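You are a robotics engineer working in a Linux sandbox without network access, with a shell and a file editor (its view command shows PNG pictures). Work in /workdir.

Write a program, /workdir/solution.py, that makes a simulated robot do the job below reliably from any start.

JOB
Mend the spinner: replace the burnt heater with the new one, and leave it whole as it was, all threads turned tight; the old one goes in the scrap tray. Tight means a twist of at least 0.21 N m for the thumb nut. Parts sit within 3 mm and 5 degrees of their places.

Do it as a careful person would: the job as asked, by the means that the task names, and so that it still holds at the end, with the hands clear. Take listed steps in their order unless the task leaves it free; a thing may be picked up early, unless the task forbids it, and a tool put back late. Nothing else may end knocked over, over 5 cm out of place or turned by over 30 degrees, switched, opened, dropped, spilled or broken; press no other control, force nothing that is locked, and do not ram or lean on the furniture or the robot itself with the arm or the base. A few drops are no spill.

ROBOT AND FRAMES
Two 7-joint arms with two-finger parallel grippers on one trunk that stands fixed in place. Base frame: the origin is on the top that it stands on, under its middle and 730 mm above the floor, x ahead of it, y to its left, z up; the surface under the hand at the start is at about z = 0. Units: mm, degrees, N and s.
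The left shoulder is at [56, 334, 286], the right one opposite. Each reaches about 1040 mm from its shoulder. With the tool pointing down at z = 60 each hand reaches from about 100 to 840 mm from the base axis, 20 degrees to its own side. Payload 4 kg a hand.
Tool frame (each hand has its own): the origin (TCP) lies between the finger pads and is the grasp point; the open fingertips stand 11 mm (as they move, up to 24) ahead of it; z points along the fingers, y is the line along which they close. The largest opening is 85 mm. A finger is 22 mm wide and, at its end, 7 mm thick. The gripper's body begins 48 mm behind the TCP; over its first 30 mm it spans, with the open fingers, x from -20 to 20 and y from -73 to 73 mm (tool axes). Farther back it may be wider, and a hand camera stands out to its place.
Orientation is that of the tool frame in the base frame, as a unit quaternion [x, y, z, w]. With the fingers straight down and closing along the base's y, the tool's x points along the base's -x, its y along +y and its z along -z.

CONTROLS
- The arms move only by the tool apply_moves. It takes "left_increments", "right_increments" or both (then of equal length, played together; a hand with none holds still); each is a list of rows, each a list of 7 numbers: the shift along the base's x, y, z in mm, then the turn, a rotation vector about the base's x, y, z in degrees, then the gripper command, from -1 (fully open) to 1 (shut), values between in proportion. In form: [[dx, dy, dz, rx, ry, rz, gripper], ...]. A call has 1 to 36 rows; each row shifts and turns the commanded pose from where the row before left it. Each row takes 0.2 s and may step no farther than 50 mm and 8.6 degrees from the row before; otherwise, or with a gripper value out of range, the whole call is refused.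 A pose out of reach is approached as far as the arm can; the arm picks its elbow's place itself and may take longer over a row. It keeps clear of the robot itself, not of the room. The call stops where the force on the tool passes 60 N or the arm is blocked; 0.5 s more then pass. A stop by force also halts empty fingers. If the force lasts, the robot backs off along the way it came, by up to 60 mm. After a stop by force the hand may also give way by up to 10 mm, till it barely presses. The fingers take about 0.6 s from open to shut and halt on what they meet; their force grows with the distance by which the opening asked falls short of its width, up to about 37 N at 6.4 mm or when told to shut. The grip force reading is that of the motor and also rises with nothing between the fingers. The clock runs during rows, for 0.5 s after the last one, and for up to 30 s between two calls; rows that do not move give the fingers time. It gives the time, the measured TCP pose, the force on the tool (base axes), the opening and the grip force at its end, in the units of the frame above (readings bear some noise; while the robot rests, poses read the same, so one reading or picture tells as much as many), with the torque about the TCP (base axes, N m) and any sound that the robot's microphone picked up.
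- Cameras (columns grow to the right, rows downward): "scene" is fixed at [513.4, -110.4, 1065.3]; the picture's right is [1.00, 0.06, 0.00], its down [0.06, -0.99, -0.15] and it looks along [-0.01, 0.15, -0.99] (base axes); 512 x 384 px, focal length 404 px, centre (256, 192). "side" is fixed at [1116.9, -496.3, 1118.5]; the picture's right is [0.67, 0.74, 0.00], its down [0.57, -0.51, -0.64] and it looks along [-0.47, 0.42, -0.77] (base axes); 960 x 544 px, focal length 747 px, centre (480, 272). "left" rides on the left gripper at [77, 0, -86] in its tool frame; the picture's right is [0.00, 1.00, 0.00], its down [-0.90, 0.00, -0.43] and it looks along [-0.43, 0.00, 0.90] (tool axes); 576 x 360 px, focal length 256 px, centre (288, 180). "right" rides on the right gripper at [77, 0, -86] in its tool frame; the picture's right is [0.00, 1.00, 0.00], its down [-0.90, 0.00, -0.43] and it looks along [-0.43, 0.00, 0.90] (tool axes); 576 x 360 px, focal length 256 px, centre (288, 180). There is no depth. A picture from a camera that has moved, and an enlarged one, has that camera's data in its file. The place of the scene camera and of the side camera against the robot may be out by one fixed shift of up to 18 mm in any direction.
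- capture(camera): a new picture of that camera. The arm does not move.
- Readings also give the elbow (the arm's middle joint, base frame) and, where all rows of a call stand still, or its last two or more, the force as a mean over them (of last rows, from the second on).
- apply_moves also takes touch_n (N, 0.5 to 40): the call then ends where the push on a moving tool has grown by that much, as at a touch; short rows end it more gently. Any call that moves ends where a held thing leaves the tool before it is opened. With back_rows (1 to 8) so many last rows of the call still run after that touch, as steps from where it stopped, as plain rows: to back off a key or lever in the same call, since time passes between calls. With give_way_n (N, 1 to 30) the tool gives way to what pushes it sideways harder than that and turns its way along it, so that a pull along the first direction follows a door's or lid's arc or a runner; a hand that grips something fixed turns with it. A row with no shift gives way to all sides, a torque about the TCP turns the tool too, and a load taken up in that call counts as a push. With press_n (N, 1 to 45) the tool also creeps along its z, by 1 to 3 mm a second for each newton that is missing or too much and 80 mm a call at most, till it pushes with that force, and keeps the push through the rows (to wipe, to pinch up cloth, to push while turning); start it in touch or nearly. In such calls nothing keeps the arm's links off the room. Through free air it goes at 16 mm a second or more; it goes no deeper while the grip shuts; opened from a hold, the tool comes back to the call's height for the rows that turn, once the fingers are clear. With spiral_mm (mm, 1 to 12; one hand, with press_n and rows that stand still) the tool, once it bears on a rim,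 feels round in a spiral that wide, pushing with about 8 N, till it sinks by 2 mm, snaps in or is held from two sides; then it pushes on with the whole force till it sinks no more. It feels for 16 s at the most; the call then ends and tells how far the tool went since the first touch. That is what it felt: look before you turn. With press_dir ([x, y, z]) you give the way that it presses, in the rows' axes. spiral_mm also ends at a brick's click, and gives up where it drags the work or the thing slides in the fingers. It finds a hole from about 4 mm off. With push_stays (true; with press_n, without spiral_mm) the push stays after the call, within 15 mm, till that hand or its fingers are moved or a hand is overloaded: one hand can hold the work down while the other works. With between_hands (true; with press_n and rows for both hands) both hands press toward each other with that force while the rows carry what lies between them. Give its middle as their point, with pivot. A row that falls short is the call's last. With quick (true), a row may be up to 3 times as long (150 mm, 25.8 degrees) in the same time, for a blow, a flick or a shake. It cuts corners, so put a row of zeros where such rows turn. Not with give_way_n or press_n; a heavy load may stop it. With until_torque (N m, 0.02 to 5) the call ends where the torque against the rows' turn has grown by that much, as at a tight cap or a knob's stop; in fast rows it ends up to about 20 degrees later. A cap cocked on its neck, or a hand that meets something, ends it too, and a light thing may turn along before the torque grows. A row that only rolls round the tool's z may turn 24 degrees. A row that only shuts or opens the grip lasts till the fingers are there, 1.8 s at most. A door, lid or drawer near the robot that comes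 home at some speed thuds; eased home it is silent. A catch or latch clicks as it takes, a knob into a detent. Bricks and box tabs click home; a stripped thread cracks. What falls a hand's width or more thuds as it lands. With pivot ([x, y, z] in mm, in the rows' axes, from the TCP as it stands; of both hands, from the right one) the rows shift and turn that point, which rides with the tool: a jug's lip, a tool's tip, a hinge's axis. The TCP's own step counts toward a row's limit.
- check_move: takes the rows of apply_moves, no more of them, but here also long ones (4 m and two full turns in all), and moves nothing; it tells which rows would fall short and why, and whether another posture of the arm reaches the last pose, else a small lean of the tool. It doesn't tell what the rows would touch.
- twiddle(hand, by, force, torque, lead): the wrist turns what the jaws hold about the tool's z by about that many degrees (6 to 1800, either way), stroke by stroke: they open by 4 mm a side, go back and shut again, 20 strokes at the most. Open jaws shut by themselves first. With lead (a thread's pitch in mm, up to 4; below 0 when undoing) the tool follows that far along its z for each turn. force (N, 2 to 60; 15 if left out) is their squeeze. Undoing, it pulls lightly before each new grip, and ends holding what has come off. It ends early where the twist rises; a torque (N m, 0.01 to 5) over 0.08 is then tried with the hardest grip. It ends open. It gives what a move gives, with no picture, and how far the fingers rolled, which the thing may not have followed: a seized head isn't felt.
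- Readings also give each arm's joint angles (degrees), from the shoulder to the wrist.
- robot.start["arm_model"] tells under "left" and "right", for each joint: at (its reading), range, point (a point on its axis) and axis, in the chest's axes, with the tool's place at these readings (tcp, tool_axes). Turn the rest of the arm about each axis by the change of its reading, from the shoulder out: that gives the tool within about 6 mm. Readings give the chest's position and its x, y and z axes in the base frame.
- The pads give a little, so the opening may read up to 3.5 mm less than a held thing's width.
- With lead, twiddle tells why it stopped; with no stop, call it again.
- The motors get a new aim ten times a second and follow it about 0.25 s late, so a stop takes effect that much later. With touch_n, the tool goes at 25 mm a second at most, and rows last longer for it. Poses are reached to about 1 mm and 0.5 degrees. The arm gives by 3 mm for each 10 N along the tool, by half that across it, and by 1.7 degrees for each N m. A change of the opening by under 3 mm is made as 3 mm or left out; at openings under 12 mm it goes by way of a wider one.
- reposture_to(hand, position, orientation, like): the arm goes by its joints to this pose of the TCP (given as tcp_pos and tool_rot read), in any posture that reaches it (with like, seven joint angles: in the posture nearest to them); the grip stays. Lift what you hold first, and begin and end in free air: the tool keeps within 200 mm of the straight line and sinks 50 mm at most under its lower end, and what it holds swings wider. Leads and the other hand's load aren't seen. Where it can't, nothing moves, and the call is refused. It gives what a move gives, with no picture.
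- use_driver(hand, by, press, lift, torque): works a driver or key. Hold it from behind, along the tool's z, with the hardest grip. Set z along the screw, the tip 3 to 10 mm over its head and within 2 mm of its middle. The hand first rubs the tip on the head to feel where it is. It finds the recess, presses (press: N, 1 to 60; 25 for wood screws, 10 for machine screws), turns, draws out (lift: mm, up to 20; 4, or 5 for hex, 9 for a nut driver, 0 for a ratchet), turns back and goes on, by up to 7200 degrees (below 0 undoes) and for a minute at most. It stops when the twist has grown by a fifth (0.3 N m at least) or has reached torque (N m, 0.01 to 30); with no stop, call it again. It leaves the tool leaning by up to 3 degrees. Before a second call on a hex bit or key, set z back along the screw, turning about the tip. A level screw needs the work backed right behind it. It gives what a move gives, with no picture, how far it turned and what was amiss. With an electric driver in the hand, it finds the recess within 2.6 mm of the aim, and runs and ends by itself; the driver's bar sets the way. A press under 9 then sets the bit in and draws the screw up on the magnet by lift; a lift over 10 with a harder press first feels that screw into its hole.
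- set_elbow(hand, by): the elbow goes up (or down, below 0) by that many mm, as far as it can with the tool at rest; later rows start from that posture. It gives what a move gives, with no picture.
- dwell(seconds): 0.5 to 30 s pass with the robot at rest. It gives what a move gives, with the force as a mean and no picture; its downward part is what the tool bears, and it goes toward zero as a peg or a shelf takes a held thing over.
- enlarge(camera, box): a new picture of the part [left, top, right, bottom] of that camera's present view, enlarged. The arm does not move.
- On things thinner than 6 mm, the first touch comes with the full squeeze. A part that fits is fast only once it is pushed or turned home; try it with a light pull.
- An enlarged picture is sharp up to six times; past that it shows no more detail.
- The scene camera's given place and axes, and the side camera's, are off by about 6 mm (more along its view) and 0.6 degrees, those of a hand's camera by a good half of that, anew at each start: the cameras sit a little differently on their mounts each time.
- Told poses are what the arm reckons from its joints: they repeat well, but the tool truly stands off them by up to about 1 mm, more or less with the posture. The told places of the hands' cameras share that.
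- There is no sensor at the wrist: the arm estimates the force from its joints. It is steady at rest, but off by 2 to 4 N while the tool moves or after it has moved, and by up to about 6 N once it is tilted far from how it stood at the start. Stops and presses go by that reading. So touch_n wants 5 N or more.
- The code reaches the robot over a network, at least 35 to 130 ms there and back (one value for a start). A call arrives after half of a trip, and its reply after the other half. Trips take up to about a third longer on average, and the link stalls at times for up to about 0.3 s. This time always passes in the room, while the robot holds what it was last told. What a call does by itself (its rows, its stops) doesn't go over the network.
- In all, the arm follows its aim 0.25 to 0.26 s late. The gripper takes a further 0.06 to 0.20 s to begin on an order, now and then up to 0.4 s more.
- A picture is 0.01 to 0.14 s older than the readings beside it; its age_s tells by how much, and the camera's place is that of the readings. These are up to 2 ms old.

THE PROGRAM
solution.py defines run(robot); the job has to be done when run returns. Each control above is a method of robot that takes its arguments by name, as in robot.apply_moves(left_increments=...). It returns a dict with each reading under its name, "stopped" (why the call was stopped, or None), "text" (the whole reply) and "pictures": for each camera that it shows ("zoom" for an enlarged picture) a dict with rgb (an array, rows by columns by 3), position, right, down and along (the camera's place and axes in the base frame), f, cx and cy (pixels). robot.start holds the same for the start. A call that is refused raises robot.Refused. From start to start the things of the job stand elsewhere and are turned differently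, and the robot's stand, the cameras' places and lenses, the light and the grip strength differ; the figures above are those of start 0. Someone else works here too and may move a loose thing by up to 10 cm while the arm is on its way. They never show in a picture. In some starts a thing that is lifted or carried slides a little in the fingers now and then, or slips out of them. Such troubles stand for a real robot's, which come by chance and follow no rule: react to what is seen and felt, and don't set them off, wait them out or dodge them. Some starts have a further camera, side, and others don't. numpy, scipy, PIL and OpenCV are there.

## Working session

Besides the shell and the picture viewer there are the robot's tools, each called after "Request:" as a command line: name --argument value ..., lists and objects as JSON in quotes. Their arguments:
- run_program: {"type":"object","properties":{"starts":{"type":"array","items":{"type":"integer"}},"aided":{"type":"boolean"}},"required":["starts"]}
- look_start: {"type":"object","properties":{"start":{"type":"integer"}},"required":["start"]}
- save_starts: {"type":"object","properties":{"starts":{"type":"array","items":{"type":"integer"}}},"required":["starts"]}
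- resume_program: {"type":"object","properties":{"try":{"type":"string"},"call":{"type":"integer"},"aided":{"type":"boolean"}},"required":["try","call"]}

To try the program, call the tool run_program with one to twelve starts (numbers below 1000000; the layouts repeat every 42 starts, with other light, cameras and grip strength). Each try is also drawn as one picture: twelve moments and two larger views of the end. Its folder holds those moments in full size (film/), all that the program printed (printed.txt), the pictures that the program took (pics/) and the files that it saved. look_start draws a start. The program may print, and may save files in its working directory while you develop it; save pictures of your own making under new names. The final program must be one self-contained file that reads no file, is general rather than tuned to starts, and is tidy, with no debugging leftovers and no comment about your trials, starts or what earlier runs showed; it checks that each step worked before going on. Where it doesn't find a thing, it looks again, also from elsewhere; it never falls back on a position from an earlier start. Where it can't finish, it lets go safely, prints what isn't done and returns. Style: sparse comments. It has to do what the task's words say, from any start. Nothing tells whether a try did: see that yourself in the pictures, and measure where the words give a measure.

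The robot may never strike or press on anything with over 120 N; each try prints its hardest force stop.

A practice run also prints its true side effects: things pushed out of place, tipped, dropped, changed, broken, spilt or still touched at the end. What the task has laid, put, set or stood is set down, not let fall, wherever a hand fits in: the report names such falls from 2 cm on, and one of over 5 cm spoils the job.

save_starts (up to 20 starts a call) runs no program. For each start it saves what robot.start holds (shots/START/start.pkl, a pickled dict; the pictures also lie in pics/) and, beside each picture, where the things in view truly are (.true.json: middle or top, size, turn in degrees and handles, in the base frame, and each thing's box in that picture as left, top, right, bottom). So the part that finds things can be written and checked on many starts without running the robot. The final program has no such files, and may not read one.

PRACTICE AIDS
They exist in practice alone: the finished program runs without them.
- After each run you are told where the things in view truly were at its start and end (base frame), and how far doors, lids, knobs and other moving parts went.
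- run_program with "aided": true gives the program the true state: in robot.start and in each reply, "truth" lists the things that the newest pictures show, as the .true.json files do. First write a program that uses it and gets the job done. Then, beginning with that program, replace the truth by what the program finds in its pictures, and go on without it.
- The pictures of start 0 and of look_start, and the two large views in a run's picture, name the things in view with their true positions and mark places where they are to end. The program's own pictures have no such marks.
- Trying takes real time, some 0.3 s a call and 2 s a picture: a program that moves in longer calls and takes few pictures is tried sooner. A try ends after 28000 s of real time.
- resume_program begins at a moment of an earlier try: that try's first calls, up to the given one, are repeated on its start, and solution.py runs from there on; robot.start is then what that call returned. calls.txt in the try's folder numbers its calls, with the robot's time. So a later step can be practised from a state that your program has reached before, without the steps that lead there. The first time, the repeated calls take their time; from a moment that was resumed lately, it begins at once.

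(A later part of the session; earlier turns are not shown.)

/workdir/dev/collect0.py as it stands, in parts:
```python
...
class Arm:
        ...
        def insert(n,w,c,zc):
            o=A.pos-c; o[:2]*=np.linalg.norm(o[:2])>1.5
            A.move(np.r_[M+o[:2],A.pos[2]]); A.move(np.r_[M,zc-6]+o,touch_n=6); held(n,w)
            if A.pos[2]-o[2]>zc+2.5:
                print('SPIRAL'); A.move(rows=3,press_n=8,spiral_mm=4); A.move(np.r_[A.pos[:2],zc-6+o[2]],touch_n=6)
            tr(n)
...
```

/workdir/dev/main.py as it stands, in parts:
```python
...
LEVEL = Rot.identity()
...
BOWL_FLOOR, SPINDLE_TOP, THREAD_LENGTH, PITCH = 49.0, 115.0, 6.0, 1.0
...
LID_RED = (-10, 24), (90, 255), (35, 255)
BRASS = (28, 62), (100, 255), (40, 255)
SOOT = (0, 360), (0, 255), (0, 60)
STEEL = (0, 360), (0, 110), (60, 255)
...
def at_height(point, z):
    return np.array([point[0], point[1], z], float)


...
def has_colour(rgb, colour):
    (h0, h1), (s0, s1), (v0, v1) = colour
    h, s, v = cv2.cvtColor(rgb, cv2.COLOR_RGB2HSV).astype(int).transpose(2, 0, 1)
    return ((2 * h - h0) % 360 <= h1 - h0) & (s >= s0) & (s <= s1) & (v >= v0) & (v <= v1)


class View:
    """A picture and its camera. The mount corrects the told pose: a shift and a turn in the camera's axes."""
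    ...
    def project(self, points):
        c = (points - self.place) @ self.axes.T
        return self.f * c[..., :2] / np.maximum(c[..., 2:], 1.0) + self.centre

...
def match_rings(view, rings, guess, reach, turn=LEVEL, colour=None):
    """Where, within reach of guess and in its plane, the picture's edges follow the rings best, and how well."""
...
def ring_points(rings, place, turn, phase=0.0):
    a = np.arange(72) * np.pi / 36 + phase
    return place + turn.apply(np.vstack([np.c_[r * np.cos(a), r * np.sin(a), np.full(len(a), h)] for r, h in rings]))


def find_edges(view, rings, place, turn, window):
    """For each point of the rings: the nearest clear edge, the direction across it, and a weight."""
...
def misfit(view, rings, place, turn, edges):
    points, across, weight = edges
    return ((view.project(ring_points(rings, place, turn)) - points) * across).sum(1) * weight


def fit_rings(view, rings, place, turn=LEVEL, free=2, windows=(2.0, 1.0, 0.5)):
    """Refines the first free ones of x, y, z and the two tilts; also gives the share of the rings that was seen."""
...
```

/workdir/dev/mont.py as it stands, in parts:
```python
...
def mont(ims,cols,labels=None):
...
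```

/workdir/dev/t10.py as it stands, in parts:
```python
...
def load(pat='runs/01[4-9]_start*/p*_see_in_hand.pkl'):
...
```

```bash
cd /workdir && cat dev/mont.py; python3 - <<'EOF'
import sys,pickle,glob; sys.path.insert(0,'dev')
from mont import mont
import numpy as np,cv2
L=[(2,'thumb',1),(4,'thumb',1),(0,'thumb',1),(3,'thumb',0),(1,'lid',0),(1,'lid',1),(8,'lid',1),(0,'new',0),(0,'new',1),(0,'new',2),(8,'burnt',0),(8,'burnt',1),(4,'new',1),(7,'new',1),(1,'burnt',1),(29,'burnt',1)]
ims=[];lab=[]
for s,t,k in L:
    f=sorted(glob.glob(f'runs/018_start{s}/p*_close_{t}.pkl'))[k]; im=np.array(pickle.load(open(f,'rb'))['pic']['rgb']); ims.append(im[:,68:508]); lab.append(f'{s} {t} {k}')
cv2.imwrite('dev/m.png',mont(ims,4,lab)[...,::-1])
EOF
```

```text
import sys,pickle,numpy as np,cv2
from PIL import Image
def mont(ims,cols,labels=None):
    h=max(i.shape[0] for i in ims); w=max(i.shape[1] for i in ims)
    rows=(len(ims)+cols-1)//cols
    M=np.zeros((rows*h,cols*w,3),np.uint8)
    for k,i in enumerate(ims):
        i=np.ascontiguousarray(i).copy()
        if labels: cv2.putText(i,str(labels[k]),(3,16),0,0.55,(255,0,255),2)
        M[k//cols*h:k//cols*h+i.shape[0],k%cols*w:k%cols*w+i.shape[1]]=i
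    return M
if __name__=='__main__':
    cam=sys.argv[1]; cols=int(sys.argv[2]); ss=[int(a) for a in sys.argv[3:]]
    ims=[pickle.load(open(f'shots/{s}/start.pkl','rb'))['pictures'][cam]['rgb'] for s in ss]
    Image.fromarray(mont(ims,cols,ss)).save('dev/m.png')
```

View /workdir/dev/m.png

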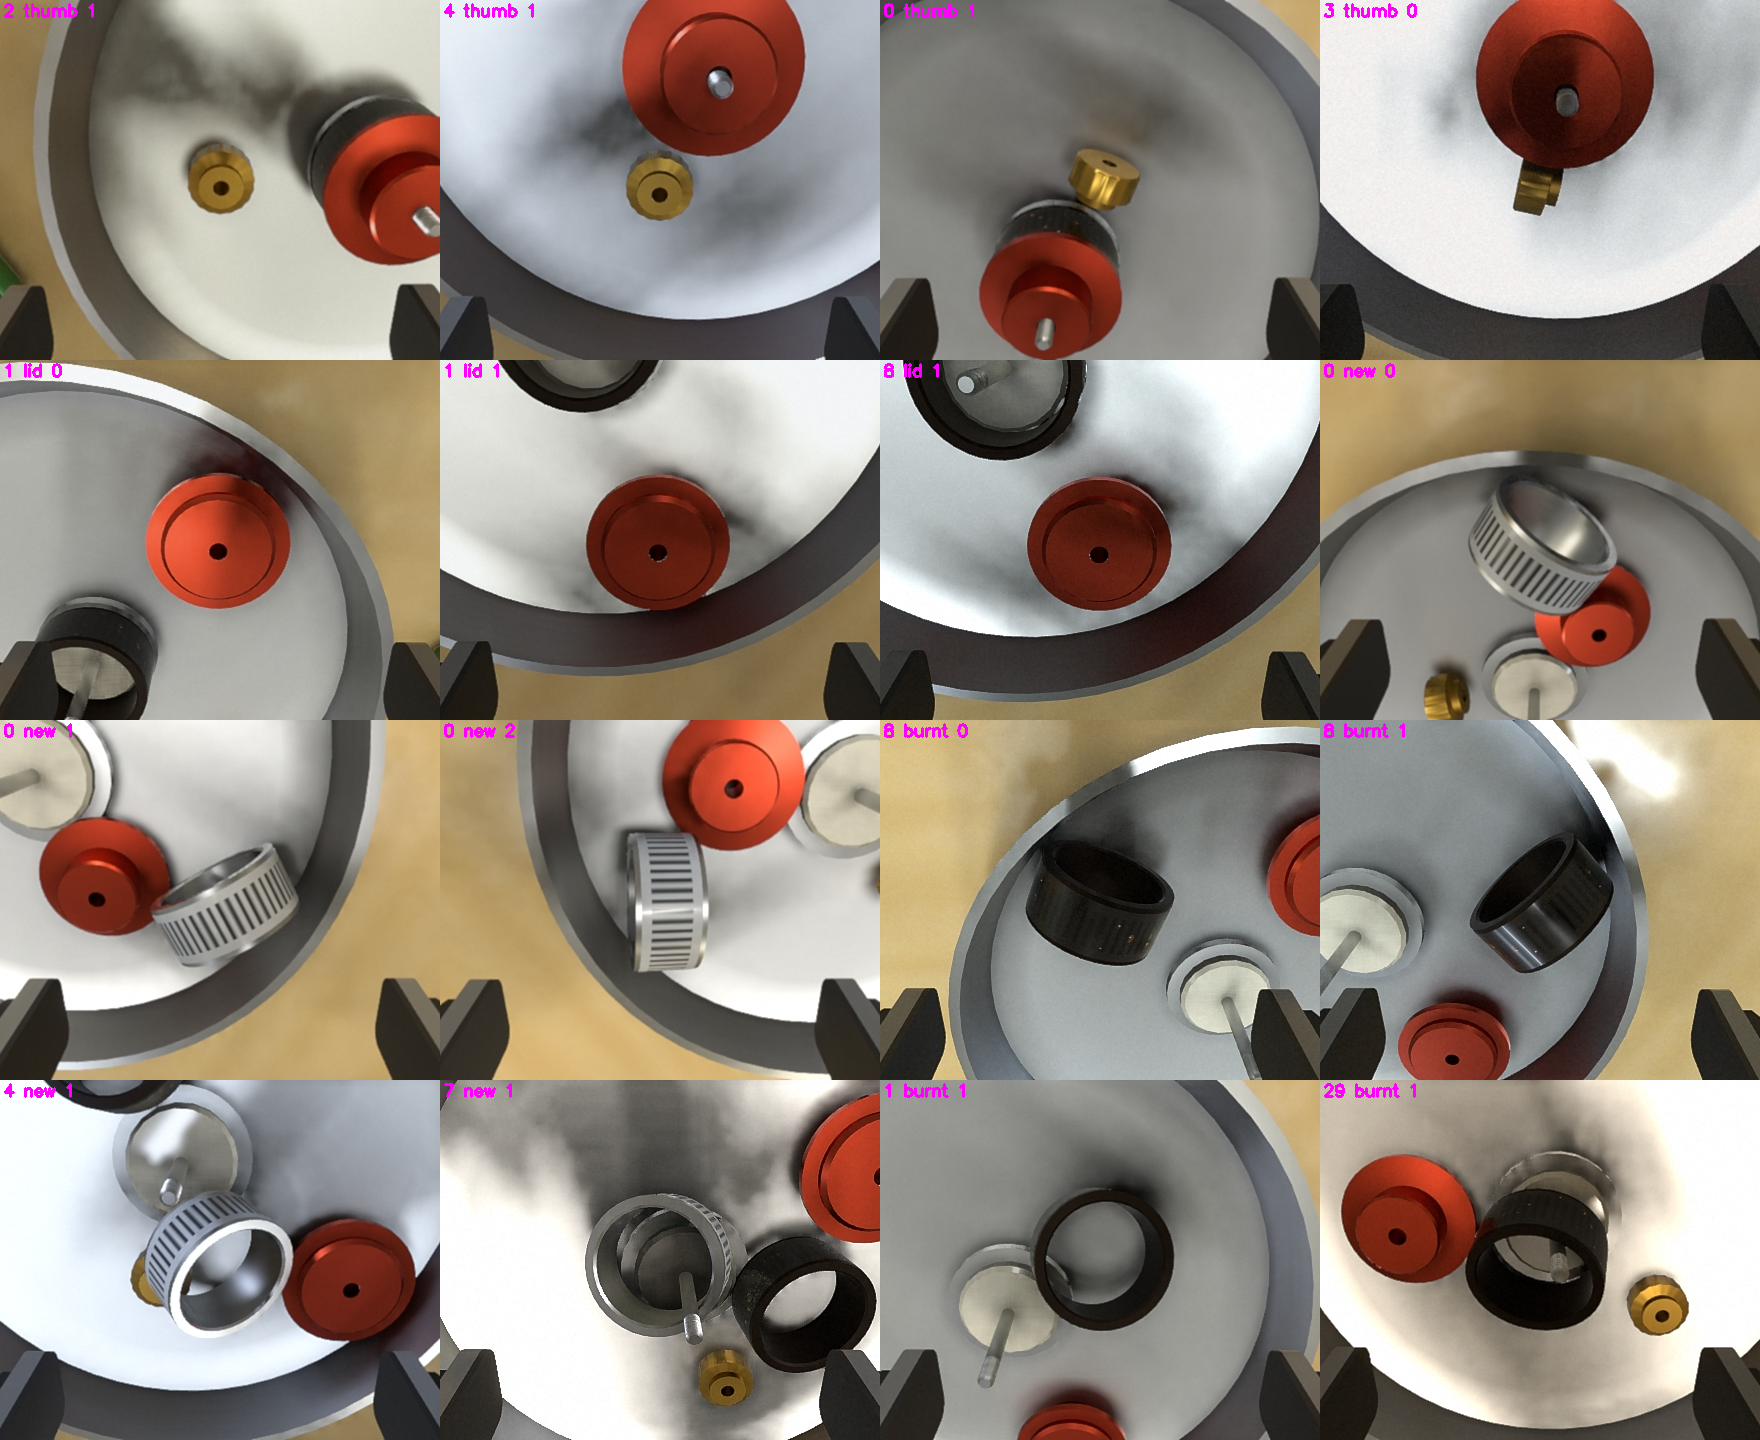

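```bash
cd /workdir && cat > dev/t14.py <<'EOF'
import sys,pickle,glob
sys.path.insert(0,'dev')
from main import *
np.set_printoptions(precision=2,suppress=True,linewidth=200)
for tag,name,h,R in (('thumb','thumb nut',8.5,[(9,0),(3.3,0),(13.5,-5)]),('lid','spinner lid',13,[(22.2,0),(3.57,0),(29,-5)])):
    data=[]
    for f in sorted(glob.glob(f'runs/018_start*/p*_close_{tag}.pkl')):
        d=pickle.load(open(f,'rb')); t=[x for x in d['truth'] if x['name']==name]
        if not t or t[0]['tilt']!=180: continue
        v=View(d['pic'],d['mount'],d['shift']); c=at_height(t[0]['centre'],49+2*h)
        p,s=match_rings(v,R,c,5); p,_,seen=fit_rings(v,R,p)
        if seen>0.5: data.append((v,p))
    print(name,len(data))
    R=np.array(R,float)
    for it in range(3):
        E=[find_edges(v,R.tolist(),p,LEVEL,1.0) for v,p in data]
        def err(x):
            rings=[(x[0],0),(x[1],0),(x[2],x[3])]
            return np.concatenate([misfit(v,rings,p+[*x[4+2*i:6+2*i],0],LEVEL,e) for i,((v,p),e) in enumerate(zip(data,E))])
        x=least_squares(err,np.r_[R[0,0],R[1,0],R[2,0],R[2,1],np.zeros(2*len(data))],loss='cauchy',f_scale=0.3).x
        R=np.array([(x[0],0),(x[1],0),(x[2],x[3])]); data=[(v,p+[*x[4+2*i:6+2*i],0]) for i,(v,p) in enumerate(data)]
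        print(R.ravel(),np.mean([fit_rings(v,R.tolist(),p)[2] for v,p in data]))
EOF
python3 dev/t14.py; python3 - <<'EOF'
import pickle
m=pickle.load(open('/workdir/shots/0/start.pkl','rb'))['arm_model']
for h in ('left','right'): print(h,m[h]['range'],m[h]['at'])
EOF
```

```text
thumb nut 21
[ 9.07  0.    3.2   0.   13.81 -5.12] 0.978395061728395
[ 9.06  0.    3.2   0.   13.81 -5.13] 0.978395061728395
[ 9.07  0.    3.2   0.   13.82 -5.13] 0.9779541446208112
spinner lid 21
[22.34  0.    3.48  0.   28.92 -4.65] 0.7976190476190477
[22.46  0.    3.47  0.   28.89 -4.47] 0.7819664902998236
[22.48  0.    3.47  0.   28.89 -4.43] 0.775352733686067
left [[-175.0, 175.0], [-126.0, 126.0], [-175.0, 175.0], [2.0, 145.0], [-175.0, 175.0], [-117.0, 117.0], [-175.0, 175.0]] [-41.16, 29.36, -76.71, 83.52, 28.31, 89.25, 145.76]
right [[-175.0, 175.0], [-126.0, 126.0], [-175.0, 175.0], [2.0, 145.0], [-175.0, 175.0], [-117.0, 117.0], [-175.0, 175.0]] [16.53, 8.25, -22.71, 80.3, 3.18, 92.07, 141.13]
```

```bash
cd /workdir && cat > dev/t15.py <<'EOF'
import sys,pickle,glob
sys.path.insert(0,'dev')
from main import *
from mont import mont
np.set_printoptions(precision=1,suppress=True,linewidth=200)
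def find_patch(view, colour, radius, machine, dbg):
    step, n = 1.0, 130
    middle = at_height(machine, BOWL_FLOOR + radius)
    plan, _ = view.plan(view.rgb, middle, n, step)
    floor = cv2.fillConvexPoly(np.zeros(view.rgb.shape[:2], np.uint8), view.project(ring_points([(117, 58)], machine, LEVEL)).astype(np.int32), 1)
    mask = has_colour(plan, colour) & (view.plan(floor, middle, n, step)[0] > 0)
    if colour is STEEL:
        grey=cv2.cvtColor(plan,cv2.COLOR_RGB2GRAY)
        mask = (cv2.morphologyEx(grey, cv2.MORPH_BLACKHAT, np.ones((4, 4))) > 0.1*grey) & (view.plan(floor, middle, n, step)[0] > 0)
    raw=mask
    disc=lambda k:cv2.getStructuringElement(cv2.MORPH_ELLIPSE,(k,k))
    mask = cv2.morphologyEx(mask.astype(np.uint8), cv2.MORPH_CLOSE, disc(5))
    mask = cv2.morphologyEx(mask, cv2.MORPH_OPEN, disc(7 if colour is STEEL else 3))
    im=plan.copy(); im[mask>0]=(im[mask>0]*0.5+[0,127,0]).astype(np.uint8)
    dbg.append(np.hstack([plan,im]))
    cs=cv2.findContours(mask, cv2.RETR_EXTERNAL, cv2.CHAIN_APPROX_SIMPLE)[0]
    return [(np.round(cv2.minAreaRect(c)[1]).tolist()) for c in cs if cv2.contourArea(c)>150]
C={'thumb':(BRASS,13.5),'lid':(LID_RED,29),'burnt':(SOOT,28),'new':(STEEL,28)}
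dbg=[];lab=[]
for s,tag in [(0,'thumb'),(3,'thumb'),(4,'thumb'),(1,'lid'),(8,'lid'),(8,'burnt'),(1,'burnt'),(29,'burnt'),(0,'new'),(29,'new'),(30,'new'),(4,'new'),(7,'new'),(12,'new'),(1,'new'),(3,'new')]:
    f=glob.glob(f'runs/018_start{s}/p*_wide_{tag}.pkl')[0]; d=pickle.load(open(f,'rb')); v=View(d['pic'],d['mount'],d['shift'])
    print(s,tag,find_patch(v,*C[tag],d['machine'],dbg)); lab.append(f'{s} {tag}')
cv2.imwrite('dev/m.png',mont(dbg,4,lab)[...,::-1])
EOF
python3 dev/t15.py
```

```text
0 thumb [[16.0, 25.0]]
3 thumb [[23.0, 16.0]]
4 thumb [[26.0, 23.0]]
1 lid [[54.0, 54.0]]
8 lid [[55.0, 55.0]]
8 burnt [[39.0, 55.0]]
1 burnt [[54.0, 61.0], [55.0, 26.0]]
29 burnt [[59.0, 54.0]]
0 new [[15.0, 16.0], [19.0, 28.0]]
29 new [[17.0, 18.0], [62.0, 34.0], [15.0, 24.0], [17.0, 60.0]]
30 new [[12.0, 25.0], [33.0, 36.0], [14.0, 21.0]]
4 new [[18.0, 41.0], [20.0, 38.0]]
7 new [[9.0, 30.0], [11.0, 34.0], [27.0, 15.0], [19.0, 52.0]]
12 new [[25.0, 9.0], [15.0, 42.0]]
1 new [[13.0, 46.0], [14.0, 35.0]]
3 new [[21.0, 58.0]]
```

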